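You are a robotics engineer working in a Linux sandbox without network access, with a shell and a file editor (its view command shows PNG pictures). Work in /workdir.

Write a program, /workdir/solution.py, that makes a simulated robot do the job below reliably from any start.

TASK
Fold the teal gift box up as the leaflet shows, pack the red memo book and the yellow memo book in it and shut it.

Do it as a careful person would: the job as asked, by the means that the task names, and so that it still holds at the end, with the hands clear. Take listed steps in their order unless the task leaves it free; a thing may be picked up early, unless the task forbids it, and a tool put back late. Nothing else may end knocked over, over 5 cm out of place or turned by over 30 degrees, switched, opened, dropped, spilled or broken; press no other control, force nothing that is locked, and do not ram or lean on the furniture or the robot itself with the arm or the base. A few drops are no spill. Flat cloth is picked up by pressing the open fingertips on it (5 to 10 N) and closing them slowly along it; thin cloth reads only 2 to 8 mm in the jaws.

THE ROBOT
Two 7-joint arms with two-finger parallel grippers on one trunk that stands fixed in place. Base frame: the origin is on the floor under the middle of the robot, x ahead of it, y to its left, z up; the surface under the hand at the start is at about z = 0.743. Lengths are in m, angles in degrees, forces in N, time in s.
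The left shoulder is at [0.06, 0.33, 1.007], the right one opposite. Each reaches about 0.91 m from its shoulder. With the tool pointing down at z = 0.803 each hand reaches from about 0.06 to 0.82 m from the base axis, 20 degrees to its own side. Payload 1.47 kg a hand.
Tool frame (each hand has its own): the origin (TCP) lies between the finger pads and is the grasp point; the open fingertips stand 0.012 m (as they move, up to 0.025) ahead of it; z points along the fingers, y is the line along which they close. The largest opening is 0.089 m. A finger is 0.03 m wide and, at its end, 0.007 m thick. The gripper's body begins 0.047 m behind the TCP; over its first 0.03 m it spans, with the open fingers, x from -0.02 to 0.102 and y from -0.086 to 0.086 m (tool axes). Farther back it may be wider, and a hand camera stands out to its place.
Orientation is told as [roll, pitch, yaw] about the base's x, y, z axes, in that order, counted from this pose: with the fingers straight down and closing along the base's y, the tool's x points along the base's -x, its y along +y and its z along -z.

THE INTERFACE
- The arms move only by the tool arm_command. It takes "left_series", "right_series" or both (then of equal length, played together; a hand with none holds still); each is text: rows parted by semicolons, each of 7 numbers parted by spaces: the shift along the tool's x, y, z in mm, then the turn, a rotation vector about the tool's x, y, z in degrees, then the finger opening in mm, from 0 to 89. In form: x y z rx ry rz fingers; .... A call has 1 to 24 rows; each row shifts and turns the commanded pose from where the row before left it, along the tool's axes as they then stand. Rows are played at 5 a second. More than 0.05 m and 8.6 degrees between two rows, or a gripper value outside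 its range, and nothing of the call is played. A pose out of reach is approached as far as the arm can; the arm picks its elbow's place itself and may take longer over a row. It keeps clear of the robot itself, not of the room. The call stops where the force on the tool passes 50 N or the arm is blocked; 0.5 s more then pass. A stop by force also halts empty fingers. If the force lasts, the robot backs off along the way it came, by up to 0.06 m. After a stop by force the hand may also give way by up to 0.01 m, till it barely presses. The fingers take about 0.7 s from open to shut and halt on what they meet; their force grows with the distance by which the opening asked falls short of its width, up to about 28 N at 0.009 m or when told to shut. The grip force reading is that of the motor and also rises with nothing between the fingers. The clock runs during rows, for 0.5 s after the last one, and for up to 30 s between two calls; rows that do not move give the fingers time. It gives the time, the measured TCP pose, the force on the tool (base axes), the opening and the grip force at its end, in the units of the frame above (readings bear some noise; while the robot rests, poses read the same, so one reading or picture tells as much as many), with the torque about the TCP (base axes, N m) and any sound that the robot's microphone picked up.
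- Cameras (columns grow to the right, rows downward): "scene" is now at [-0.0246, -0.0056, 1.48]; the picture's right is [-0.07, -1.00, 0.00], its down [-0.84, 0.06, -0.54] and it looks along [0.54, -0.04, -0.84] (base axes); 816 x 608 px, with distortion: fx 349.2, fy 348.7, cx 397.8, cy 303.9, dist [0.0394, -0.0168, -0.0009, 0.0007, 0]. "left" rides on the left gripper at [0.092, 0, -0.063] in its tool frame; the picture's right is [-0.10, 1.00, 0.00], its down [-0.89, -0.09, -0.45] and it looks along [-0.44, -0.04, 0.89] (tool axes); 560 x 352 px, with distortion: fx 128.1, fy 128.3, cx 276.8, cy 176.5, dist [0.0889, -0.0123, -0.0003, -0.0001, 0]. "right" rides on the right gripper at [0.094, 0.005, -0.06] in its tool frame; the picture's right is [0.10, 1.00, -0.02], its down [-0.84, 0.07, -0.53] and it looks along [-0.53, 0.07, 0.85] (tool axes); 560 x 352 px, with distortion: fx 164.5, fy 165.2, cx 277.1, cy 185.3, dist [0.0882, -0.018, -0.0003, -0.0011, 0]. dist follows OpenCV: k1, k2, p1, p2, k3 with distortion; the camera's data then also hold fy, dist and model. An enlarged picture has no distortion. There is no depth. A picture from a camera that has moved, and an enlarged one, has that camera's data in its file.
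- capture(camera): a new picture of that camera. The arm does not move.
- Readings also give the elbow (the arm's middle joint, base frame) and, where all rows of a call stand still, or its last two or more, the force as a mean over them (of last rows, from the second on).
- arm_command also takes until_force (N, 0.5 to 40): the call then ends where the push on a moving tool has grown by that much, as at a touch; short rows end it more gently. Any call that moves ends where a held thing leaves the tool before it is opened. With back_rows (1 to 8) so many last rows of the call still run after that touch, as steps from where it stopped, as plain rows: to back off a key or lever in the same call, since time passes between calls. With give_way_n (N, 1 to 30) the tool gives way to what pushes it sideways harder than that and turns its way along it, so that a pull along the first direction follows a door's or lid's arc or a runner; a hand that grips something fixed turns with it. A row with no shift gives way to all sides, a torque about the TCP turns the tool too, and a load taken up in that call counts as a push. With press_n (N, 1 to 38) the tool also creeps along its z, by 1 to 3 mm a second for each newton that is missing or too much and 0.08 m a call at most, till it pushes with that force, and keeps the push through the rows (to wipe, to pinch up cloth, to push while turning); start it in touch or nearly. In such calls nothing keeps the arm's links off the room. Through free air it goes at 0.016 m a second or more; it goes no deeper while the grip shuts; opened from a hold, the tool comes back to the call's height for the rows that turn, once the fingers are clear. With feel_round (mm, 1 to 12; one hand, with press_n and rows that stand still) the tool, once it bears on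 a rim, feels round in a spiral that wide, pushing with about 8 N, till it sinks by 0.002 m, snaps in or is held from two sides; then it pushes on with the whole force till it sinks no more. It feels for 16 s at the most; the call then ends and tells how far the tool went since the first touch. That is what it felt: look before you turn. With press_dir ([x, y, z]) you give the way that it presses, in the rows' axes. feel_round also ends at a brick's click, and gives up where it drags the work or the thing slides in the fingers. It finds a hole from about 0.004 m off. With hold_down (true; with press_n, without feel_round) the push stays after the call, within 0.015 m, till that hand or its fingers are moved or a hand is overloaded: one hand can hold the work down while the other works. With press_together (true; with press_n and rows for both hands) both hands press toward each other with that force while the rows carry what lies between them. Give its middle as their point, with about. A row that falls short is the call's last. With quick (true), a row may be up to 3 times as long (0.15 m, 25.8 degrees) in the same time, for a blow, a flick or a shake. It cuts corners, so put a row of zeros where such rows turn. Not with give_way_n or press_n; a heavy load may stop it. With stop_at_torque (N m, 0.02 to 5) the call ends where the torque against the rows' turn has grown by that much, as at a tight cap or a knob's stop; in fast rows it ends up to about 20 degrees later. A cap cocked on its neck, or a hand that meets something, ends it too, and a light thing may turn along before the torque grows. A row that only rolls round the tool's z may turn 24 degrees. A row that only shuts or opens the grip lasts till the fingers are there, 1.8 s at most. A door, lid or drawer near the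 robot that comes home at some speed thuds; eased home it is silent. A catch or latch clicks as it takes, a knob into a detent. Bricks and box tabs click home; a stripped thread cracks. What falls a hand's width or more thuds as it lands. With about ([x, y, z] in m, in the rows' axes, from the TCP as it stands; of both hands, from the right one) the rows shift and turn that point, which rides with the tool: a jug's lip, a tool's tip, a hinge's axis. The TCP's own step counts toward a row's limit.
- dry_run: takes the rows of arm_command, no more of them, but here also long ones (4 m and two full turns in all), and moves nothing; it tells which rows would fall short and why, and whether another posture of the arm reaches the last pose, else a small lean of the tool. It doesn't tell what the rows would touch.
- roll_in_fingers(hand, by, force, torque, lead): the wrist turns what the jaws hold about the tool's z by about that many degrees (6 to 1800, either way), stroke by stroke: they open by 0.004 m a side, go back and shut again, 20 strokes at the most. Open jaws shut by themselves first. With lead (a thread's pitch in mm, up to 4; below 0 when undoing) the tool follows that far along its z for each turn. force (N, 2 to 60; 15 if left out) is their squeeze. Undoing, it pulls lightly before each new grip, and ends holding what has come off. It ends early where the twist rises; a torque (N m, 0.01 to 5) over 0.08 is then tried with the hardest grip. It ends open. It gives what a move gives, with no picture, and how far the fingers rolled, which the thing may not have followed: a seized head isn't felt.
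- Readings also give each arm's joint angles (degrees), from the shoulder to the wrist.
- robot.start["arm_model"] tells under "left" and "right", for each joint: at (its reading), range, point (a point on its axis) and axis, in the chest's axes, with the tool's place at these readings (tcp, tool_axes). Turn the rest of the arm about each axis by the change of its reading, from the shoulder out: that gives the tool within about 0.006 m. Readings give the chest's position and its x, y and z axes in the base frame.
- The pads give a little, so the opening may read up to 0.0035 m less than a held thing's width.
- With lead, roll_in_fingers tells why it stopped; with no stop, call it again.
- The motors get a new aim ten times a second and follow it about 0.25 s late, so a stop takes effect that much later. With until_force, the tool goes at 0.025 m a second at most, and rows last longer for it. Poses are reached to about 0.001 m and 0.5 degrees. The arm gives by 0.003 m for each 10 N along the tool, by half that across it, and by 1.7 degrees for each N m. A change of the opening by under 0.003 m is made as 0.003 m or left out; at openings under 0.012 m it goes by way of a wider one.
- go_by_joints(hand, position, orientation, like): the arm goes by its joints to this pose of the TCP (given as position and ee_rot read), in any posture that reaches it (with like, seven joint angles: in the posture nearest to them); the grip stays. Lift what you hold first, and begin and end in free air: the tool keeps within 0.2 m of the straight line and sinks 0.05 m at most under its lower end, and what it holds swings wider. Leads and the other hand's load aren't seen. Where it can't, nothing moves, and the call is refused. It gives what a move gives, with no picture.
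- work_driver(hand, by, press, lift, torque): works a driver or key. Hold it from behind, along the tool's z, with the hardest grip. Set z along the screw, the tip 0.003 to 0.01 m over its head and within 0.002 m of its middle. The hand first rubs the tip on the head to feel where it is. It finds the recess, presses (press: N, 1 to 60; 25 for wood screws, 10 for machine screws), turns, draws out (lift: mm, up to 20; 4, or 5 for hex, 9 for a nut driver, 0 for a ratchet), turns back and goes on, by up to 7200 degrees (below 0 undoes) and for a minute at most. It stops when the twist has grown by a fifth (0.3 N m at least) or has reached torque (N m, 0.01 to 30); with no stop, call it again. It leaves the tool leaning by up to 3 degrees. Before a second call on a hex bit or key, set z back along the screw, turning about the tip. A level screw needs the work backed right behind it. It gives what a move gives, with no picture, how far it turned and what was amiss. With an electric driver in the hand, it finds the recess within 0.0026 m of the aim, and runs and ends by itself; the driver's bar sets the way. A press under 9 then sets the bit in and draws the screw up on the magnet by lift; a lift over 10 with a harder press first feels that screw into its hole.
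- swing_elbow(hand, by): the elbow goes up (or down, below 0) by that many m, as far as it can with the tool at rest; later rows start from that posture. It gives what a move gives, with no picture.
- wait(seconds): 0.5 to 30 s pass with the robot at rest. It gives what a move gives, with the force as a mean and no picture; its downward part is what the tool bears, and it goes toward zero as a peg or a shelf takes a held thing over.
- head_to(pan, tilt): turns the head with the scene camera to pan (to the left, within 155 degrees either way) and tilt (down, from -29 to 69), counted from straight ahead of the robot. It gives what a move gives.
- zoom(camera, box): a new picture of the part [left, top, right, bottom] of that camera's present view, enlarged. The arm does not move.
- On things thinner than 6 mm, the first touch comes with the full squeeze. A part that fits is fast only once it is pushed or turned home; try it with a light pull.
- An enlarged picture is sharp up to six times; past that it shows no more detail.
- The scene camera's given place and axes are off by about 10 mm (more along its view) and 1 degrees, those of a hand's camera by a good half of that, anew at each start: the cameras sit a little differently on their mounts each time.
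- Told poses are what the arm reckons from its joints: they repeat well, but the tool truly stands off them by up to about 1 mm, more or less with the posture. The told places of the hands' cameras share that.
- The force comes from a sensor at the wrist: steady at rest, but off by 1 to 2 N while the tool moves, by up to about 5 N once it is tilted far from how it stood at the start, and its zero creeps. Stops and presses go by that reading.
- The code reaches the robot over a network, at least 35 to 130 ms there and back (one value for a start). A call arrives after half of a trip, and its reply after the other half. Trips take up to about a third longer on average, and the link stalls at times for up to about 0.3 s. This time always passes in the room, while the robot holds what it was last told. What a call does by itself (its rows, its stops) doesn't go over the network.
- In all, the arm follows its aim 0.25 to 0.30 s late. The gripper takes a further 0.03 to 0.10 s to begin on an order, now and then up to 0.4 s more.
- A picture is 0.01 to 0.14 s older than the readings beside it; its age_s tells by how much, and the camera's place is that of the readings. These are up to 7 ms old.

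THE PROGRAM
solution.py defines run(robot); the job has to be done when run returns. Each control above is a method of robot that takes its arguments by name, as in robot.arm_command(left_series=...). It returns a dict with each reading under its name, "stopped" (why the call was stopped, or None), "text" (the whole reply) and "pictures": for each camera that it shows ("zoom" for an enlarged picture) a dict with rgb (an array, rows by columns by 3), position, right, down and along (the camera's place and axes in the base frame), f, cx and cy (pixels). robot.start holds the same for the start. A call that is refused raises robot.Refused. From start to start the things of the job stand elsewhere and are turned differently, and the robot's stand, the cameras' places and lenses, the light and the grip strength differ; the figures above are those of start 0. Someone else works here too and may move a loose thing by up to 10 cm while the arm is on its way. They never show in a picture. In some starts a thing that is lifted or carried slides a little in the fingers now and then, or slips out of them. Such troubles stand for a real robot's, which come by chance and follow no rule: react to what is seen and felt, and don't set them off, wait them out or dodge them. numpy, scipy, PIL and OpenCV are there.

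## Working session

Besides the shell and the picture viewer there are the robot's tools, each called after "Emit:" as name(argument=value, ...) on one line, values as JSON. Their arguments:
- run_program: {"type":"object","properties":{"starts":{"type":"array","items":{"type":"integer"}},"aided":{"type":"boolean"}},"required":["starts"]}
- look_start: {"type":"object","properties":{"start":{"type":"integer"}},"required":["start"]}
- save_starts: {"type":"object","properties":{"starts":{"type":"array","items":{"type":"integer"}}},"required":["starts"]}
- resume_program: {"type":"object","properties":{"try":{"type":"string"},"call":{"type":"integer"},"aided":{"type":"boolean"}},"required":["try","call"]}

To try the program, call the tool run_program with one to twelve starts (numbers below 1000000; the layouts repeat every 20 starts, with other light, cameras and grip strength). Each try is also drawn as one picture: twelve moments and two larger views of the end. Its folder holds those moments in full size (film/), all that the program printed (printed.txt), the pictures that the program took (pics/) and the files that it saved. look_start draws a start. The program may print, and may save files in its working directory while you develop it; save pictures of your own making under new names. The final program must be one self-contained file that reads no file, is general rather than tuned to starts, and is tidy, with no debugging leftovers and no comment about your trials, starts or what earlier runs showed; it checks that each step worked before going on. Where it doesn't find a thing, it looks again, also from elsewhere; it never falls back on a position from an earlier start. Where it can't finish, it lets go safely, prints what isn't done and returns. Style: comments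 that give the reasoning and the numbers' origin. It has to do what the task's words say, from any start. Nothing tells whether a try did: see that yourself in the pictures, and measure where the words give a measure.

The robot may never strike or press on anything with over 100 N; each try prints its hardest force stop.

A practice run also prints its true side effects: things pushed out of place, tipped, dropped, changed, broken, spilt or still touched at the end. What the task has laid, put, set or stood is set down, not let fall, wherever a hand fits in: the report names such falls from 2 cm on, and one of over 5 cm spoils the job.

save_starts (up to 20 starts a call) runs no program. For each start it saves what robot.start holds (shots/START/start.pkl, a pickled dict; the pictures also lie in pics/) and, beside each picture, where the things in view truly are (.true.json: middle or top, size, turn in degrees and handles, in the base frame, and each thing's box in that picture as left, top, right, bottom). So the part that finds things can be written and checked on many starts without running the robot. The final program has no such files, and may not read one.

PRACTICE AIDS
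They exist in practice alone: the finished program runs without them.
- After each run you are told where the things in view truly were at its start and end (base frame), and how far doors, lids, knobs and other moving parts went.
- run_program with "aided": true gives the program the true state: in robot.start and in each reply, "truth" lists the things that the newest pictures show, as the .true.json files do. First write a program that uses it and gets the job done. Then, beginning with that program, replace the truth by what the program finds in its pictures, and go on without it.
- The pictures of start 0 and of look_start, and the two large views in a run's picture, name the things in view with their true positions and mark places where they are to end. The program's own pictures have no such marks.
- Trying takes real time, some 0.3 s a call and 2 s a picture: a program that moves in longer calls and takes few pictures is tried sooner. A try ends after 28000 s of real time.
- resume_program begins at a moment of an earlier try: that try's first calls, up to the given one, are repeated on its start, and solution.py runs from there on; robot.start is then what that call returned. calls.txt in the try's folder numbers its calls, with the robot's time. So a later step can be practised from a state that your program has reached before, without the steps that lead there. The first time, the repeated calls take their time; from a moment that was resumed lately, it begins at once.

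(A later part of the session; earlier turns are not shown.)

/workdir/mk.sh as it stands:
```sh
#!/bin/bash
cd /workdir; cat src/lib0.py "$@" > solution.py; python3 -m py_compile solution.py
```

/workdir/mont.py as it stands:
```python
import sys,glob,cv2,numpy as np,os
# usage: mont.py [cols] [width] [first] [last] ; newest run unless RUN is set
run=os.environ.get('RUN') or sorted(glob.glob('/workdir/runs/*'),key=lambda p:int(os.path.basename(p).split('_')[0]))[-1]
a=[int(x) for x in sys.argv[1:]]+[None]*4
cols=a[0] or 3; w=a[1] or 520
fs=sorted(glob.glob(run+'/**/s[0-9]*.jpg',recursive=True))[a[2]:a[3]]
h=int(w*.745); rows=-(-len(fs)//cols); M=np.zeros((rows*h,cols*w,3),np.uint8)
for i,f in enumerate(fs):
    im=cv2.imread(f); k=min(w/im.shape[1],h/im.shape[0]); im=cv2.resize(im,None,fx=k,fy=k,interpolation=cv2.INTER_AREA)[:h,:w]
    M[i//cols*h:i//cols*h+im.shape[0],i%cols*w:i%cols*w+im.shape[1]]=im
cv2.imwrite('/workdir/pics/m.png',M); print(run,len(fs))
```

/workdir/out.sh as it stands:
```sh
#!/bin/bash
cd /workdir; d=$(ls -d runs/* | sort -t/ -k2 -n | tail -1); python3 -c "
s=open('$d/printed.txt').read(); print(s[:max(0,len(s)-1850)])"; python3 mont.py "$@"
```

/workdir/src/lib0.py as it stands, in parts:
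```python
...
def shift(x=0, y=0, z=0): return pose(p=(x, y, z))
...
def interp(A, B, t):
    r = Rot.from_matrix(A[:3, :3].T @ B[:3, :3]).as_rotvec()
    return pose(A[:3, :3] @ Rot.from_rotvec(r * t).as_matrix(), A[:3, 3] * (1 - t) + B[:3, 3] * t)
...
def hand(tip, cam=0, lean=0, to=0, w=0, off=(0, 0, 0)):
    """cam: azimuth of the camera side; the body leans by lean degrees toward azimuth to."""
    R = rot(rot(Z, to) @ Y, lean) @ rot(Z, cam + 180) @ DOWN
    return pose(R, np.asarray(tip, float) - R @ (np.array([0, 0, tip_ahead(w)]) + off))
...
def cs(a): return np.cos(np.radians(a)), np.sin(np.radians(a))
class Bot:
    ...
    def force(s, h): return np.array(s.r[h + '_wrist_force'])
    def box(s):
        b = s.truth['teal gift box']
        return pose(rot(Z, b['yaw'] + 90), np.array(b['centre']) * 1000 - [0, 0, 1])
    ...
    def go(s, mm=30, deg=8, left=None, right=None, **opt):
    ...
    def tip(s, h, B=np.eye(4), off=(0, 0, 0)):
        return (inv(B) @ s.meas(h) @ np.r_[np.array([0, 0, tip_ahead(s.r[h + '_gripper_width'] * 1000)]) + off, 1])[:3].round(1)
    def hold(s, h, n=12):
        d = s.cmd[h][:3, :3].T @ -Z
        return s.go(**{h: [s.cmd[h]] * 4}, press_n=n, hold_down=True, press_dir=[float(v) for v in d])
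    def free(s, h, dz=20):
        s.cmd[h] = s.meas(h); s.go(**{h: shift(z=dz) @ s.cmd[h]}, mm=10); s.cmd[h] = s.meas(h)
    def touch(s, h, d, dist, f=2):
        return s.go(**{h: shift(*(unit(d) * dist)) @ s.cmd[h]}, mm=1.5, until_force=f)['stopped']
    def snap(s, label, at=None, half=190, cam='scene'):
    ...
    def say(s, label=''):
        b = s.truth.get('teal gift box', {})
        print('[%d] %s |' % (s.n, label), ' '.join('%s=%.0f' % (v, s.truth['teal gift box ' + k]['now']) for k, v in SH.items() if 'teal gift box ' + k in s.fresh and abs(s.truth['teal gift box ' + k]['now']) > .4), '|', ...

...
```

Emit:
run_program(starts=[12], aided=true)

```text
start 12: the program ran to its end; ended at 122 s after 84 calls; force stops 0; side effects: gift box is still touched; picture: runs/014_start12/film.png
truly, at the start (base frame, m): teal gift box middle [0.437, 0.099, 0.736], turned -86.0 degrees; red memo book middle [0.435, -0.299, 0.753], turned -137.0 degrees; teal gift box inside top [0.441, 0.099, 0.737], turned -86.0 degrees; yellow memo book middle [0.467, -0.211, 0.753], turned -166.0 degrees; stock board middle [0.452, -0.254, 0.74], turned -19.0 degrees; teal gift box left outer wall middle [0.428, 0.208, 0.736], turned to -0.0 degrees (shut 90.0, open 0.0); teal gift box left wall top middle [0.426, 0.239, 0.736], turned to 0.0 degrees (shut 90.0, open 0.0); teal gift box left back ear middle [0.509, 0.206, 0.736], turned to 0.0 degrees (shut 90.0, open 0.0); teal gift box left front ear middle [0.349, 0.194, 0.736], turned to -0.0 degrees (shut 90.0, open 0.0); teal gift box back wall middle [0.518, 0.105, 0.736], turned to -0.0 degrees (shut 90.0, open 0.0); teal gift box front wall middle [0.355, 0.093, 0.736], turned to 0.0 degrees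 (shut 90.0, open 0.0); teal gift box left inner wall middle [0.424, 0.269, 0.736], turned to 0.0 degrees (shut 90.0, open 0.0); teal gift box left lid wing middle [0.594, 0.204, 0.736], turned to 0.0 degrees (shut 90.0, open 0.0); teal gift box right outer wall middle [0.445, -0.01, 0.736], turned to -0.0 degrees (shut 90.0, open 0.0); teal gift box lid middle [0.599, 0.111, 0.736], turned to -0.0 degrees (shut 90.0, open 0.0); teal gift box right back ear middle [0.524, 0.003, 0.736], turned to 0.0 degrees (shut 90.0, open 0.0)
truly, at the end (base frame, m): teal gift box middle [0.438, 0.1, 0.736], turned -86.0 degrees; red memo book middle [0.435, -0.299, 0.753], turned -137.0 degrees; teal gift box inside top [0.442, 0.1, 0.737], turned -86.0 degrees; yellow memo book middle [0.467, -0.211, 0.753], turned -166.0 degrees; teal gift box left lid wing middle [0.595, 0.204, 0.737], turned to 1.2 degrees (shut 90.0, open 0.0); teal gift box right outer wall middle [0.445, -0.01, 0.736], turned to 0.0 degrees (shut 90.0, open 0.0); teal gift box back wall middle [0.52, 0.105, 0.736], turned to 0.0 degrees (shut 90.0, open 0.0); teal gift box right back ear middle [0.525, 0.003, 0.736], turned to 0.0 degrees (shut 90.0, open 0.0); teal gift box front wall middle [0.356, 0.094, 0.736], turned to 0.0 degrees (shut 90.0, open 0.0); teal gift box right wall top middle [0.447, -0.04, 0.736], turned to -0.0 degrees (shut 90.0, open 0.0); teal gift box tuck flap middle [0.678, 0.116, 0.736], turned to 0.1 degrees (shut 90.0, open 0.0); teal gift box right front ear middle [0.364, -0.007, 0.736], turned to 0.0 degrees (shut 90.0, open 0.0); teal gift box lid middle [0.6, 0.111, 0.736], turned to -0.0 degrees (shut 90.0, open 0.0); teal gift box right inner wall middle [0.449,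 -0.071, 0.736], turned to -0.0 degrees (shut 90.0, open 0.0); teal gift box left back ear middle [0.511, 0.207, 0.736], turned to 0.0 degrees (shut 90.0, open 0.0); teal gift box left outer wall middle [0.43, 0.209, 0.736], turned to 0.0 degrees (shut 90.0, open 0.0)
truly, parts that move: teal gift box left outer wall turns from 90 (shut) to 0 (open) degrees: -0 at the start, -0 to -0 on the way, 0 at the end; teal gift box left wall top turns from 90 (shut) to 0 (open) degrees: 0 at the start, 0 to 0 on the way, -0 at the end; teal gift box left back ear turns from 90 (shut) to 0 (open) degrees: 0 at the start, 0 to 0 on the way, 0 at the end; teal gift box left front ear turns from 90 (shut) to 0 (open) degrees: -0 at the start, -0 to -0 on the way, -0 at the end; teal gift box back wall turns from 90 (shut) to 0 (open) degrees: -0 at the start, -0 to 2.5 on the way, 0 at the end; teal gift box front wall turns from 90 (shut) to 0 (open) degrees: 0 at the start, 0 to 0 on the way, 0 at the end; teal gift box left inner wall turns from 90 (shut) to 0 (open) degrees: 0 at the start, 0 to 0 on the way, -0 at the end; teal gift box left lid wing turns from 90 (shut) to 0 (open) degrees: 0 at the start, 0 to 8 on the way, 1.2 at the end
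0 [3.0, 2.0, 0.9, 0.6, 0.1, 0.5, 0.9, 2.0, 3.1]
90 [9.8, 6.4, 3.1, 1.3, 0.3, 1.4, 3.2, 6.5, 9.8]
(175, 121) -90 0 0.1 -0.7,0.2:-4.1,0.4|-0.2,10.2:-2.8,-0.2 [1.3, 0.4, 8.0]
(232, 68.3) -90 0 -0.2 0.2,-0.1:-3.4,0.6|4.4,9.6:-0.0,0.0 [-0.0, 0.1, 0.2]
(260, 62) -135 0 0.0 0.4,-0.1:-3.7,-0.1|0.4,10.3:-3.5,-0.5 [1.8, 1.5, 0.2]
(202, 95) -70.7 6 0.0 1.3,1.4:-1.3,2.4|3.3,9.6:0.2,-0.3 [0.0, -0.0, -0.0]
(202, 95) -70.7 12 -0.3 1.3,1.6:-0.8,2.7|3.1,8.9:0.5,-0.4 [0.0, -0.0, -0.0]
(202, 95) -150 0 0.2 -0.9,1.5:-5.6,-0.1|3.7,10.3:0.2,-0.1 [-0.0, 0.1, 0.4]
(202, 95) -160.7 0 0.1 -1.7,2.0:-6.8,0.3|-1.0,11.2:-5.1,0.3 [2.5, 2.8, 2.1]
[-11.5, 42.0, 27.7, 93.4, -23.7, 51.0, -131.6]
```

```bash
cd /workdir
cat > exp/s1.py <<'EOF'
def up(b, h, dz): return shift(z=dz) @ b.cmd[h]
def walls(b):
    B = b.box()
    H = lambda z, u=5, v=-25: B @ hand([u, v, z], cam=90, lean=45, to=-90, w=50)
    off = (15, 0, 0)
    L = lambda u, z: B @ hand([u, 35, z], cam=0, off=off)
    b.go(right=(H(150), 50), left=(L(-120, 150), 0))
    b.go(right=H(22), left=L(-116, 6))
    b.touch('right', -Z, 25); b.hold('right', 30)
    b.touch('left', -Z, 25); z0 = b.tip('left', B, off)[2]
    def P(a):
        c, s = cs(a); r = 56.6 - np.interp(a, [0, 20, 60, 90], [4, 4, 2.5, 2])
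        return L(-53.6 - r * c, z0 + r * s)
    b.go(left=P(0), mm=2); print(z0, b.tip('left', B, off), b.force('left'))
    b.go(left=[P(a) for a in range(0, 21, 2)], mm=4); b.say('20')
    b.go(left=[P(a) for a in range(20, 81, 4)], mm=5); b.say('front lifted')
    b.go(left=up(b, 'left', 15)); b.say('rel')
    n = np.array([.944, .331, 0])
    W = lambda p, lean=0: B @ hand(p, cam=-160.7, off=off, lean=lean, to=109)
    e = np.array([201.5, 97, 0])
    b.go(left=[up(b, 'left', 30), L(-40, 100) @ shift(y=-120), W([100, 150, 100]), W(e + 7 * n + 40 * Z), W(e + 7 * n + 6 * Z)])
    b.touch('left', -Z, 25); z0 = b.tip('left', B, off)[2]
    b.go(left=W(e + 7 * n + (z0 + .3) * Z))
    b.touch('left', B[:3, :3] @ -n, 15, 2); e1 = b.tip('left', B, off); print('edge', z0, e1, (e1 - e) @ n)
    def Q(a):
        c, s = cs(a); p = e1 - n * np.interp(a, [0, 20, 60, 90], [1.5, 2.2, 2, 2]); r = p[0] - 53.6
        return W([53.6 + r * c, p[1], z0 + r * s], np.interp(a, [10, 50], [0, 12]))
    b.go(left=Q(0)); print(b.tip('left', B, off), b.force('left'))
    for a0, a1 in ((0, 10), (10, 20), (20, 40), (40, 60), (60, 80)):
        b.go(left=[Q(a) for a in range(a0, a1 + 1, 2)], mm=6); b.say('back %d' % a1)
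    b.snap('back')
    b.go(left=up(b, 'left', 15)); b.say('rel')
    b.free('right'); b.go(right=[H(22, 0, -150)], left=shift(y=100) @ b.cmd['left'])
    b.touch('right', -Z, 25); b.hold('right', 25)
    def K(a, v=100):
        c, s = cs(a); r = np.interp(a, [60, 90], [130, 150]) if a < 90 else 105
        return B @ hand([53.6 + r * c + 7, v, r * s + (-34 if a < 90 else 13)], cam=-90, lean=55, to=90)
    b.go(left=[K(50, 160), K(30, 150), K(30)]); b.snap('under')
    b.go(left=[K(a) for a in range(35, 151, 5)], mm=12); b.snap('over')
    b.go(left=[K(a) for a in range(150, 60, -10)]); b.snap('rel')
    b.go(left=[K(70, 160)])
    L = lambda u, z: B @ hand([u, 35, z], cam=-90, off=(0, -4.6, 0))
    def F(a):
        c, s = cs(a)
        return L(-53.6 - 57 * c - 6, 42 * s) if a < 90 else L(-53.6 - 42 * c - s, 1 + 42 * s - c)
    b.go(left=[B @ hand([-60, 160, 100], cam=-90, lean=20, to=90), L(-115, 90), F(30)])
    b.go(left=[F(a) for a in range(35, 146, 5)], mm=5); b.snap('over')
    b.go(left=[F(a) for a in range(145, 50, -10)]); b.go(left=up(b, 'left', 60)); b.snap('rel')
EOF
cat > exp/r.py <<'EOF'
def main(b): walls(b)
EOF
./mk.sh exp/s1.py exp/r.py
```

```text
(no output)
```

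Emit:
run_program(starts=[12], aided=true)

```text
start 12: the program ran to its end; ended at 84 s after 42 calls; force stops 0; side effects: gift box right inner is still touched; picture: runs/015_start12/film.png
truly, at the start (base frame, m): teal gift box middle [0.437, 0.099, 0.736], turned -86.0 degrees; red memo book middle [0.435, -0.299, 0.753], turned -137.0 degrees; teal gift box inside top [0.441, 0.099, 0.737], turned -86.0 degrees; yellow memo book middle [0.467, -0.211, 0.753], turned -166.0 degrees; stock board middle [0.452, -0.254, 0.74], turned -19.0 degrees; teal gift box left outer wall middle [0.428, 0.208, 0.736], turned to -0.0 degrees (shut 90.0, open 0.0); teal gift box left wall top middle [0.426, 0.239, 0.736], turned to 0.0 degrees (shut 90.0, open 0.0); teal gift box left back ear middle [0.509, 0.206, 0.736], turned to 0.0 degrees (shut 90.0, open 0.0); teal gift box left front ear middle [0.349, 0.194, 0.736], turned to -0.0 degrees (shut 90.0, open 0.0); teal gift box back wall middle [0.518, 0.105, 0.736], turned to -0.0 degrees (shut 90.0, open 0.0); teal gift box front wall middle [0.355, 0.093, 0.736], turned to 0.0 degrees (shut 90.0, open 0.0); teal gift box left inner wall middle [0.424, 0.269, 0.736], turned to 0.0 degrees (shut 90.0, open 0.0); teal gift box left lid wing middle [0.594, 0.204, 0.736], turned to 0.0 degrees (shut 90.0, open 0.0); teal gift box right outer wall middle [0.445, -0.01, 0.736], turned to -0.0 degrees (shut 90.0, open 0.0); teal gift box lid middle [0.599, 0.111, 0.736], turned to -0.0 degrees (shut 90.0, open 0.0); teal gift box right back ear middle [0.524, 0.003, 0.736], turned to 0.0 degrees (shut 90.0, open 0.0)
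truly, at the end (base frame, m): teal gift box middle [0.439, 0.1, 0.736], turned -87.0 degrees; red memo book middle [0.435, -0.299, 0.753], turned -137.0 degrees; teal gift box inside top [0.443, 0.1, 0.737], turned -87.0 degrees; yellow memo book middle [0.467, -0.211, 0.753], turned -166.0 degrees; teal gift box right inner wall middle [0.449, -0.07, 0.736], turned to 0.5 degrees (shut 90.0, open 0.0); teal gift box right wall top middle [0.447, -0.04, 0.736], turned to -0.5 degrees (shut 90.0, open 0.0); teal gift box right outer wall middle [0.446, -0.009, 0.736], turned to -0.0 degrees (shut 90.0, open 0.0); teal gift box right back ear middle [0.525, 0.003, 0.736], turned to 0.0 degrees (shut 90.0, open 0.0); teal gift box right front ear middle [0.365, -0.006, 0.736], turned to 0.0 degrees (shut 90.0, open 0.0); teal gift box front wall middle [0.358, 0.095, 0.736], turned to 0.5 degrees (shut 90.0, open 0.0); teal gift box left front ear middle [0.353, 0.197, 0.736], turned to 0.0 degrees (shut 90.0, open 0.0); teal gift box left outer wall middle [0.432, 0.209, 0.736], turned to 0.0 degrees (shut 90.0, open 0.0); teal gift box right lid wing middle [0.609, 0.016, 0.736], turned to 0.0 degrees (shut 90.0, open 0.0); teal gift box left wall top middle [0.431, 0.24, 0.736], turned to -0.0 degrees (shut 90.0, open 0.0); teal gift box back wall middle [0.521, 0.105, 0.736], turned to -0.0 degrees (shut 90.0, open 0.0); stock board middle [0.452, -0.254, 0.74], turned -19.0 degrees
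truly, parts that move: teal gift box left outer wall turns from 90 (shut) to 0 (open) degrees: -0 at the start, -0 to -0 on the way, 0 at the end; teal gift box left wall top turns from 90 (shut) to 0 (open) degrees: 0 at the start, 0 to 0 on the way, -0 at the end; teal gift box left back ear turns from 90 (shut) to 0 (open) degrees: 0 at the start, 0 to 0 on the way, 0 at the end; teal gift box left front ear turns from 90 (shut) to 0 (open) degrees: -0 at the start, -0 to -0 on the way, 0 at the end; teal gift box back wall turns from 90 (shut) to 0 (open) degrees: -0 at the start, -0 to -0 on the way, -0 at the end; teal gift box front wall turns from 90 (shut) to 0 (open) degrees: 0 at the start, 0 to 0.5 on the way, 0.5 at the end; teal gift box left inner wall turns from 90 (shut) to 0 (open) degrees: 0 at the start, 0 to 0 on the way, -0 at the end; teal gift box left lid wing turns from 90 (shut) to 0 (open) degrees: 0 at the start, 0 to 0.2 on the way, 0.2 at the end
0.2 [-109.7   35.8   -0. ] [-7.4  0.   3. ]
[7] 20 | F=0 | [0.439, 0.1, 0.736] -87.0 0 FL [-0.3 -0.4 -0.2] FR [-3.1 -6.3 29.9]
[8] front lifted | F=0 | [0.439, 0.1, 0.736] -87.0 0 FL [ 0.  -0.3  0.4] FR [-3.2 -6.5 29.9]
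[9] rel | F=0 | [0.439, 0.1, 0.736] -87.0 0 FL [-0.1 -0.4 -0.3] FR [-3.2 -6.4 30.1]
edge 0.1 [203.6  97.8   0.5] 2.2471999999999936
[203.5  98.3   0.4] [2.4 1.1 0. ]
[16] back 10 | F=0 | [0.439, 0.1, 0.736] -87.0 0 FL [-0.2 -0.4  0.1] FR [-2.9 -5.8 29.6]
[17] back 20 | F=0 | [0.439, 0.1, 0.736] -87.0 0 FL [-0.1 -0.2  0. ] FR [-3.2 -5.9 29.7]
[18] back 40 | F=0 | [0.439, 0.1, 0.736] -87.0 0 FL [ 0.   0.2 -0.2] FR [-3.1 -5.6 29.5]
[19] back 60 | F=0 | [0.439, 0.1, 0.736] -87.0 0 FL [0.  0.1 0.1] FR [-3.  -5.6 29.6]
[20] back 80 | F=0 | [0.439, 0.1, 0.736] -87.0 0 FL [-0.2  0.2 -0.1] FR [-3.2 -5.7 29.6]
[21] back | F=0 | [0.439, 0.1, 0.736] -87.0 0 FL [-0.2  0.2 -0.1] FR [-3.2 -5.7 29.6]
[22] rel | F=0 | [0.439, 0.1, 0.736] -87.0 0 FL [-0.2  0.5  0.1] FR [-3.4 -5.5 29.7]
[29] under |  | [0.439, 0.1, 0.736] -87.0 0 FL [0.5 2.1 0.8] FR [-3.6 -4.9 25.2]
[32] over | F=0 | [0.439, 0.1, 0.736] -87.0 0 FL [0.6 2.2 0.4] FR [-3.7 -5.4 24.9]
[34] rel |  | [0.439, 0.1, 0.736] -87.0 0 FL [0.4 2.1 0.4] FR [-4.1 -5.6 25.4]
[39] over | F=0 RT=-0 RI=0 | [0.439, 0.1, 0.736] -87.0 0 FL [-0.2 -0.2 -0.2] FR [-3.5 -5.2 24.9]
[42] rel | F=0 RT=-0 RI=0 | [0.439, 0.1, 0.736] -87.0 0 FL [-0.4  0.  -0.1] FR [-3.3 -5.  24.8]
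```

```bash
cd /workdir; ./out.sh 3 480
```

```text
/workdir/runs/015_start12 6
```

View /workdir/pics/m.png

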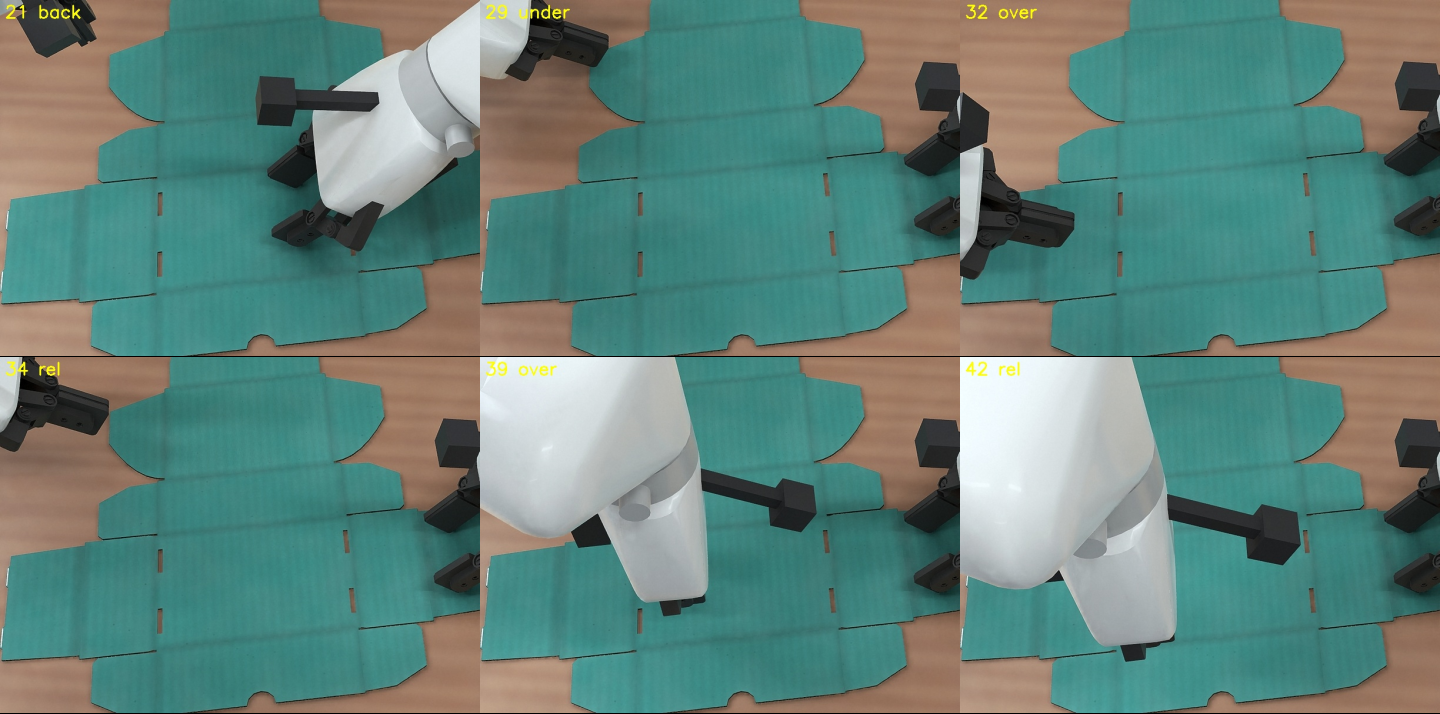

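```bash
cd /workdir && cat src/lib0.py && cat mk.sh out.sh && ls . exp src
```

```text
import json, time, re
class Halt(Exception): pass
import numpy as np, cv2
from scipy.spatial.transform import Rotation as Rot
DOWN = np.diag([-1.0, 1.0, -1.0])
def unit(v):
    v = np.asarray(v, float); return v / np.linalg.norm(v)
def rot(axis, deg): return Rot.from_rotvec(unit(axis) * np.radians(deg)).as_matrix()
def pose(R=np.eye(3), p=(0, 0, 0)):
    T = np.eye(4); T[:3, :3] = R; T[:3, 3] = p; return T
def shift(x=0, y=0, z=0): return pose(p=(x, y, z))
def about(point, axis, deg):
    R = rot(axis, deg); point = np.asarray(point, float); return pose(R, point - R @ point)
inv = np.linalg.inv
X, Y, Z = np.eye(3)
def tip_ahead(w):
    y = 35.465 - (88.9 - w) / 2
    return 12 + np.sqrt(55 ** 2 - y * y) - 42.04
def tool(tip, z, x, w=0, off=(0,0,0)):
    """TCP pose with the fingertip point (plus off, tool axes) at tip."""
    z = unit(z); y = unit(np.cross(z, x)); x = np.cross(y, z)
    R = np.stack([x, y, z], 1)
    return pose(R, np.asarray(tip, float) - R @ (np.array([0, 0, tip_ahead(w)]) + off))
def interp(A, B, t):
    r = Rot.from_matrix(A[:3, :3].T @ B[:3, :3]).as_rotvec()
    return pose(A[:3, :3] @ Rot.from_rotvec(r * t).as_matrix(), A[:3, 3] * (1 - t) + B[:3, 3] * t)
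def swing(R, h):
    z = R[:, 2]; ax = np.cross(-Z, z); n = np.linalg.norm(ax)
    tv = ax / n * np.arctan2(n, -z[2]) if n > 1e-9 else np.zeros(3)
    x = Rot.from_rotvec(-tv).apply(R[:, 0]); lo = -200 if h == 'left' else -160
    return np.r_[np.degrees(tv[:2]), (np.degrees(np.arctan2(x[1], x[0])) - lo) % 360 + lo]
def unswing(a):
    return Rot.from_rotvec([a[0], a[1], 0], degrees=True).as_matrix() @ rot(Z, a[2] + 180) @ DOWN
def hand(tip, cam=0, lean=0, to=0, w=0, off=(0, 0, 0)):
    """cam: azimuth of the camera side; the body leans by lean degrees toward azimuth to."""
    R = rot(rot(Z, to) @ Y, lean) @ rot(Z, cam + 180) @ DOWN
    return pose(R, np.asarray(tip, float) - R @ (np.array([0, 0, tip_ahead(w)]) + off))
def gap(A, B):
    return np.linalg.norm(A[:3, 3] - B[:3, 3]), np.degrees(Rot.from_matrix(A[:3, :3].T @ B[:3, :3]).magnitude())
SH={'front wall':'F','back wall':'B','left outer wall':'LO','right outer wall':'RO','left wall top':'LT','right wall top':'RT','left inner wall':'LI','right inner wall':'RI','left front ear':'LFE','right front ear':'RFE','left back ear':'LBE','right back ear':'RBE','lid':'LID','left lid wing':'LW','right lid wing':'RW','tuck flap':'TK'}
N0 = 0
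def cs(a): return np.cos(np.radians(a)), np.sin(np.radians(a))
class Bot:
    def __init__(s, robot):
        s.robot = robot; s.r = robot.start; s.truth = {}; s.n = 0
        s.take(robot.start)
        s.cmd = {h: s.meas(h) for h in ('left', 'right')}
        s.w = {h: min(89, s.r[h + '_gripper_width'] * 1000) for h in s.cmd}
        for h in s.w:
            if s.w[h] < 4: s.w[h] = 0
        s.n = N0
    def take(s, r):
        if 'left_position' in r: s.r = r
        s.fresh = set()
        for t in r.get('truth') or []:
            s.truth[t['name']] = t; s.fresh.add(t['name'])
        return r
    def call(s, name, **k):
        s.n += 1
        r = s.take(getattr(s.robot, name)(**k))
        if r.get('stopped') and 'as much as was asked' not in r['stopped'] and 'held thing' not in r['stopped']: print('  [%d] stopped:' % s.n, r['stopped'][:80])
        for l in r['text'].split('\n'):
            if name not in ('zoom', 'capture') and not l.startswith(('left_', 'right_', 'clock', 'chest', 'head', 'stop', 'left joints', 'right joints')): print('  [%d]' % s.n, l[:200])
        return r
    def meas(s, h):
        return pose(Rot.from_euler('xyz', s.r[h + '_ee_rot'], degrees=True).as_matrix() @ DOWN, np.array(s.r[h + '_position']) * 1000)
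    def force(s, h): return np.array(s.r[h + '_wrist_force'])
    def box(s):
        b = s.truth['teal gift box']
        return pose(rot(Z, b['yaw'] + 90), np.array(b['centre']) * 1000 - [0, 0, 1])
    def steps(s, h, way, mm, deg):
        out = []; A, wa = s.cmd[h], s.w[h]
        for item in way:
            B, wb = item if isinstance(item, tuple) else (item, wa)
            sa, sb = swing(A[:3, :3], h), swing(B[:3, :3], h)
            d = gap(A, B)[0]; n = max(1, int(np.ceil(max(d / mm, np.linalg.norm(sb - sa) / deg) - 1e-6)))
            while True:
                seg = [(pose(unswing(sa + (sb - sa) * t), A[:3, 3] * (1 - t) + B[:3, 3] * t), wa + (wb - wa) * t) for t in np.arange(n + 1) / n]
                if max(gap(p[0], q[0])[1] for p, q in zip(seg, seg[1:])) < 8.5: break
                n += 1
            out += seg[1:]
            A, wa = B, wb
        return out
    def go(s, mm=30, deg=8, left=None, right=None, **opt):
        ways = {h: s.steps(h, w if isinstance(w, list) else [w], mm, deg) for h, w in (('left', left), ('right', right)) if w is not None}
        n = max(map(len, ways.values()))
        for w in ways.values(): w += [w[-1]] * (n - len(w))
        i = 0
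        while i < n:
            k = {}
            for h, w in ways.items():
                rows = []; A = s.cmd[h]
                for B, wb in w[i:i + 24]:
                    D = inv(A) @ B
                    rv = Rot.from_matrix(D[:3, :3]).as_rotvec(degrees=True)
                    if np.linalg.norm(rv) > 8.55 or np.linalg.norm(D[:3,3]) > 49.5:
                        f = min(8.55 / (np.linalg.norm(rv)+1e-9), 49.5 / (np.linalg.norm(D[:3,3])+1e-9)); D = interp(np.eye(4), D, f); rv = rv * f
                    rows.append(' '.join('%.3f' % v for v in (*D[:3, 3], *rv, wb))); A = A @ D
                s.cmd[h], s.w[h] = A, wb
                k[h + '_series'] = '; '.join(rows)
            r = s.call('arm_command', **k, **opt)
            if 'out of reach' in r['text']: s.fail('reach %s' % [s.r[h + '_joint angles'] for h in ways])
            if r['stopped'] or 'press_n' in opt:
                for h in ways: s.cmd[h] = s.meas(h)
            if r['stopped']:
                if 'as much as was asked' in r['stopped']: break
                if 'held thing' not in r['stopped']: s.fail(r['stopped'])
                m = re.search(r'row (\d+)', r['stopped']); i = min(n - 1, i + max(0, int(m.group(1)) - 1)) if m else min(n - 1, i + 23); continue
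            for h in ways:
                d, a = gap(s.cmd[h], s.meas(h))
                if d > 7 or a > 2.5: print('  [%d] %s off by %.1f mm %.1f deg' % (s.n, h, d, a), s.force(h))
            i += 24
        return r
    def fail(s, why):
        s.snap('FAIL', half=300); raise Halt(why)
    from_meas = False
    def tip(s, h, B=np.eye(4), off=(0, 0, 0)):
        return (inv(B) @ s.meas(h) @ np.r_[np.array([0, 0, tip_ahead(s.r[h + '_gripper_width'] * 1000)]) + off, 1])[:3].round(1)
    def hold(s, h, n=12):
        d = s.cmd[h][:3, :3].T @ -Z
        return s.go(**{h: [s.cmd[h]] * 4}, press_n=n, hold_down=True, press_dir=[float(v) for v in d])
    def free(s, h, dz=20):
        s.cmd[h] = s.meas(h); s.go(**{h: shift(z=dz) @ s.cmd[h]}, mm=10); s.cmd[h] = s.meas(h)
    def touch(s, h, d, dist, f=2):
        return s.go(**{h: shift(*(unit(d) * dist)) @ s.cmd[h]}, mm=1.5, until_force=f)['stopped']
    def snap(s, label, at=None, half=190, cam='scene'):
        c = s.robot.start['pictures'].get('scene') if cam == 'scene' and not hasattr(s, 'sc') else getattr(s, 'sc', None)
        if c is None or cam != 'scene':
            c = s.call('capture', camera=cam)['pictures'][cam]
        if cam == 'scene': s.sc = c
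        at = s.box()[:3, 3] + [30, 0, 30] if at is None else np.asarray(at)[:3]
        P = at / 1000 - c['position']; z = P @ c['along']
        u, v = P @ c['right'] / z * c['f'] + c['cx'], P @ c['down'] / z * c['f'] + c['cy']; a = half / 1000 / z * c['f']
        H, W = c['rgb'].shape[:2]
        r = s.call('zoom', camera=cam, box=[int(max(0, u - a)), int(max(0, v - a * .75)), int(min(W, u + a)), int(min(H, v + a * .75))])
        im = r['pictures']['zoom']['rgb'][:, :, ::-1].copy()
        cv2.putText(im, '%d %s' % (s.n, label), (8, 30), 0, 1, (0, 255, 255), 2)
        cv2.imwrite('s%03d.jpg' % s.n, im)
        s.say(label)
    def say(s, label=''):
        b = s.truth.get('teal gift box', {})
        print('[%d] %s |' % (s.n, label), ' '.join('%s=%.0f' % (v, s.truth['teal gift box ' + k]['now']) for k, v in SH.items() if 'teal gift box ' + k in s.fresh and abs(s.truth['teal gift box ' + k]['now']) > .4), '|', b.get('centre'), b.get('yaw'), b.get('tilt'), 'FL', s.force('left'), 'FR', s.force('right'))

def run(robot):
    b = Bot(robot)
    try: main(b)
    except Halt as e: print('HALT', e)
#!/bin/bash
cd /workdir; cat src/lib0.py "$@" > solution.py; python3 -m py_compile solution.py
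#!/bin/bash
cd /workdir; d=$(ls -d runs/* | sort -t/ -k2 -n | tail -1); python3 -c "
s=open('$d/printed.txt').read(); print(s[:max(0,len(s)-1850)])"; python3 mont.py "$@"
.:
__pycache__
exp
geo0.py
mk.sh
mont.py
out.sh
pics
rect0.py
runs
shots
solution.py
src
start0
top.py

exp:
e1.py
e2.py
e3.py
e4.py
e5.py
r.py
s1.py

src:
lib0.py
```

```bash
cd /workdir && cat exp/s1.py && cat exp/e4.py
```

```text
def up(b, h, dz): return shift(z=dz) @ b.cmd[h]
def walls(b):
    B = b.box()
    H = lambda z, u=5, v=-25: B @ hand([u, v, z], cam=90, lean=45, to=-90, w=50)
    off = (15, 0, 0)
    L = lambda u, z: B @ hand([u, 35, z], cam=0, off=off)
    b.go(right=(H(150), 50), left=(L(-120, 150), 0))
    b.go(right=H(22), left=L(-116, 6))
    b.touch('right', -Z, 25); b.hold('right', 30)
    b.touch('left', -Z, 25); z0 = b.tip('left', B, off)[2]
    def P(a):
        c, s = cs(a); r = 56.6 - np.interp(a, [0, 20, 60, 90], [4, 4, 2.5, 2])
        return L(-53.6 - r * c, z0 + r * s)
    b.go(left=P(0), mm=2); print(z0, b.tip('left', B, off), b.force('left'))
    b.go(left=[P(a) for a in range(0, 21, 2)], mm=4); b.say('20')
    b.go(left=[P(a) for a in range(20, 81, 4)], mm=5); b.say('front lifted')
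    b.go(left=up(b, 'left', 15)); b.say('rel')
    n = np.array([.944, .331, 0])
    W = lambda p, lean=0: B @ hand(p, cam=-160.7, off=off, lean=lean, to=109)
    e = np.array([201.5, 97, 0])
    b.go(left=[up(b, 'left', 30), L(-40, 100) @ shift(y=-120), W([100, 150, 100]), W(e + 7 * n + 40 * Z), W(e + 7 * n + 6 * Z)])
    b.touch('left', -Z, 25); z0 = b.tip('left', B, off)[2]
    b.go(left=W(e + 7 * n + (z0 + .3) * Z))
    b.touch('left', B[:3, :3] @ -n, 15, 2); e1 = b.tip('left', B, off); print('edge', z0, e1, (e1 - e) @ n)
    def Q(a):
        c, s = cs(a); p = e1 - n * np.interp(a, [0, 20, 60, 90], [1.5, 2.2, 2, 2]); r = p[0] - 53.6
        return W([53.6 + r * c, p[1], z0 + r * s], np.interp(a, [10, 50], [0, 12]))
    b.go(left=Q(0)); print(b.tip('left', B, off), b.force('left'))
    for a0, a1 in ((0, 10), (10, 20), (20, 40), (40, 60), (60, 80)):
        b.go(left=[Q(a) for a in range(a0, a1 + 1, 2)], mm=6); b.say('back %d' % a1)
    b.snap('back')
    b.go(left=up(b, 'left', 15)); b.say('rel')
    b.free('right'); b.go(right=[H(22, 0, -150)], left=shift(y=100) @ b.cmd['left'])
    b.touch('right', -Z, 25); b.hold('right', 25)
    def K(a, v=100):
        c, s = cs(a); r = np.interp(a, [60, 90], [130, 150]) if a < 90 else 105
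        return B @ hand([53.6 + r * c + 7, v, r * s + (-34 if a < 90 else 13)], cam=-90, lean=55, to=90)
    b.go(left=[K(50, 160), K(30, 150), K(30)]); b.snap('under')
    b.go(left=[K(a) for a in range(35, 151, 5)], mm=12); b.snap('over')
    b.go(left=[K(a) for a in range(150, 60, -10)]); b.snap('rel')
    b.go(left=[K(70, 160)])
    L = lambda u, z: B @ hand([u, 35, z], cam=-90, off=(0, -4.6, 0))
    def F(a):
        c, s = cs(a)
        return L(-53.6 - 57 * c - 6, 42 * s) if a < 90 else L(-53.6 - 42 * c - s, 1 + 42 * s - c)
    b.go(left=[B @ hand([-60, 160, 100], cam=-90, lean=20, to=90), L(-115, 90), F(30)])
    b.go(left=[F(a) for a in range(35, 146, 5)], mm=5); b.snap('over')
    b.go(left=[F(a) for a in range(145, 50, -10)]); b.go(left=up(b, 'left', 60)); b.snap('rel')
def run(robot):
    b = Bot(robot); B = b.box()
    H = lambda z: B @ hand([10, 10, z], cam=90, lean=45, to=90, w=70)
    b.go(left=(H(150), 70), right=(B @ hand([-120, -30, 150], cam=-90), 0))
    b.go(left=H(22))
    b.touch('left', -Z, 25); b.hold('left', 30)
    ang = lambda: b.truth['teal gift box front wall']['now']
    off = (0, -6, 0)
    L = lambda u, z, lean=0: B @ hand([u, -30, z], cam=-90, off=off, lean=lean, to=180)
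    P = lambda r, a, lean=0: L(-53.6 - r * np.cos(np.radians(a)) - np.sin(np.radians(a)), .3 + r * np.sin(np.radians(a)), lean)
    b.go(right=L(-118, 6)); b.touch('right', -Z, 25); z0 = b.tip('right', B, off)[2]
    b.go(right=[L(-116, z0), L(-104.5, z0)], mm=2)
    def rep(a):
        f = b.force('right') @ B[:3, :3]; p = b.tip('right', B, off)
        print(a, ang(), f.round(1)[[0, 2]], 'M', round(f[2] * (p[0] + 53.6) - f[0] * p[2]), p)
    rep(0)
    for a in (4, 8, 12, 16, 20, 25, 30, 35, 40, 50, 60):
        b.go(right=P(50.8, a), mm=2); rep(a)
        if ang() < a - 6: break
    b.go(right=shift(x=-10) @ b.cmd['right'], mm=3); rep('rel')
    if ang() < 15: return
    b.go(right=[P(80, 50), P(80, 10, 50), P(42, 15, 50), P(42, 50, 50)], mm=5); rep(50)
    for top in (60, 75, 90, 105, 120, 135):
        b.go(right=[P(42, a, max(0, 100 - a)) for a in range(50, top + 1, 5)], mm=5); rep(top)
        b.go(right=[P(42, a, min(55, max(0, 100 - a))) for a in range(top, 24, -5)], mm=5); rep('back')
    b.call('wait', seconds=20); rep('wait')
    b.snap('end')
```

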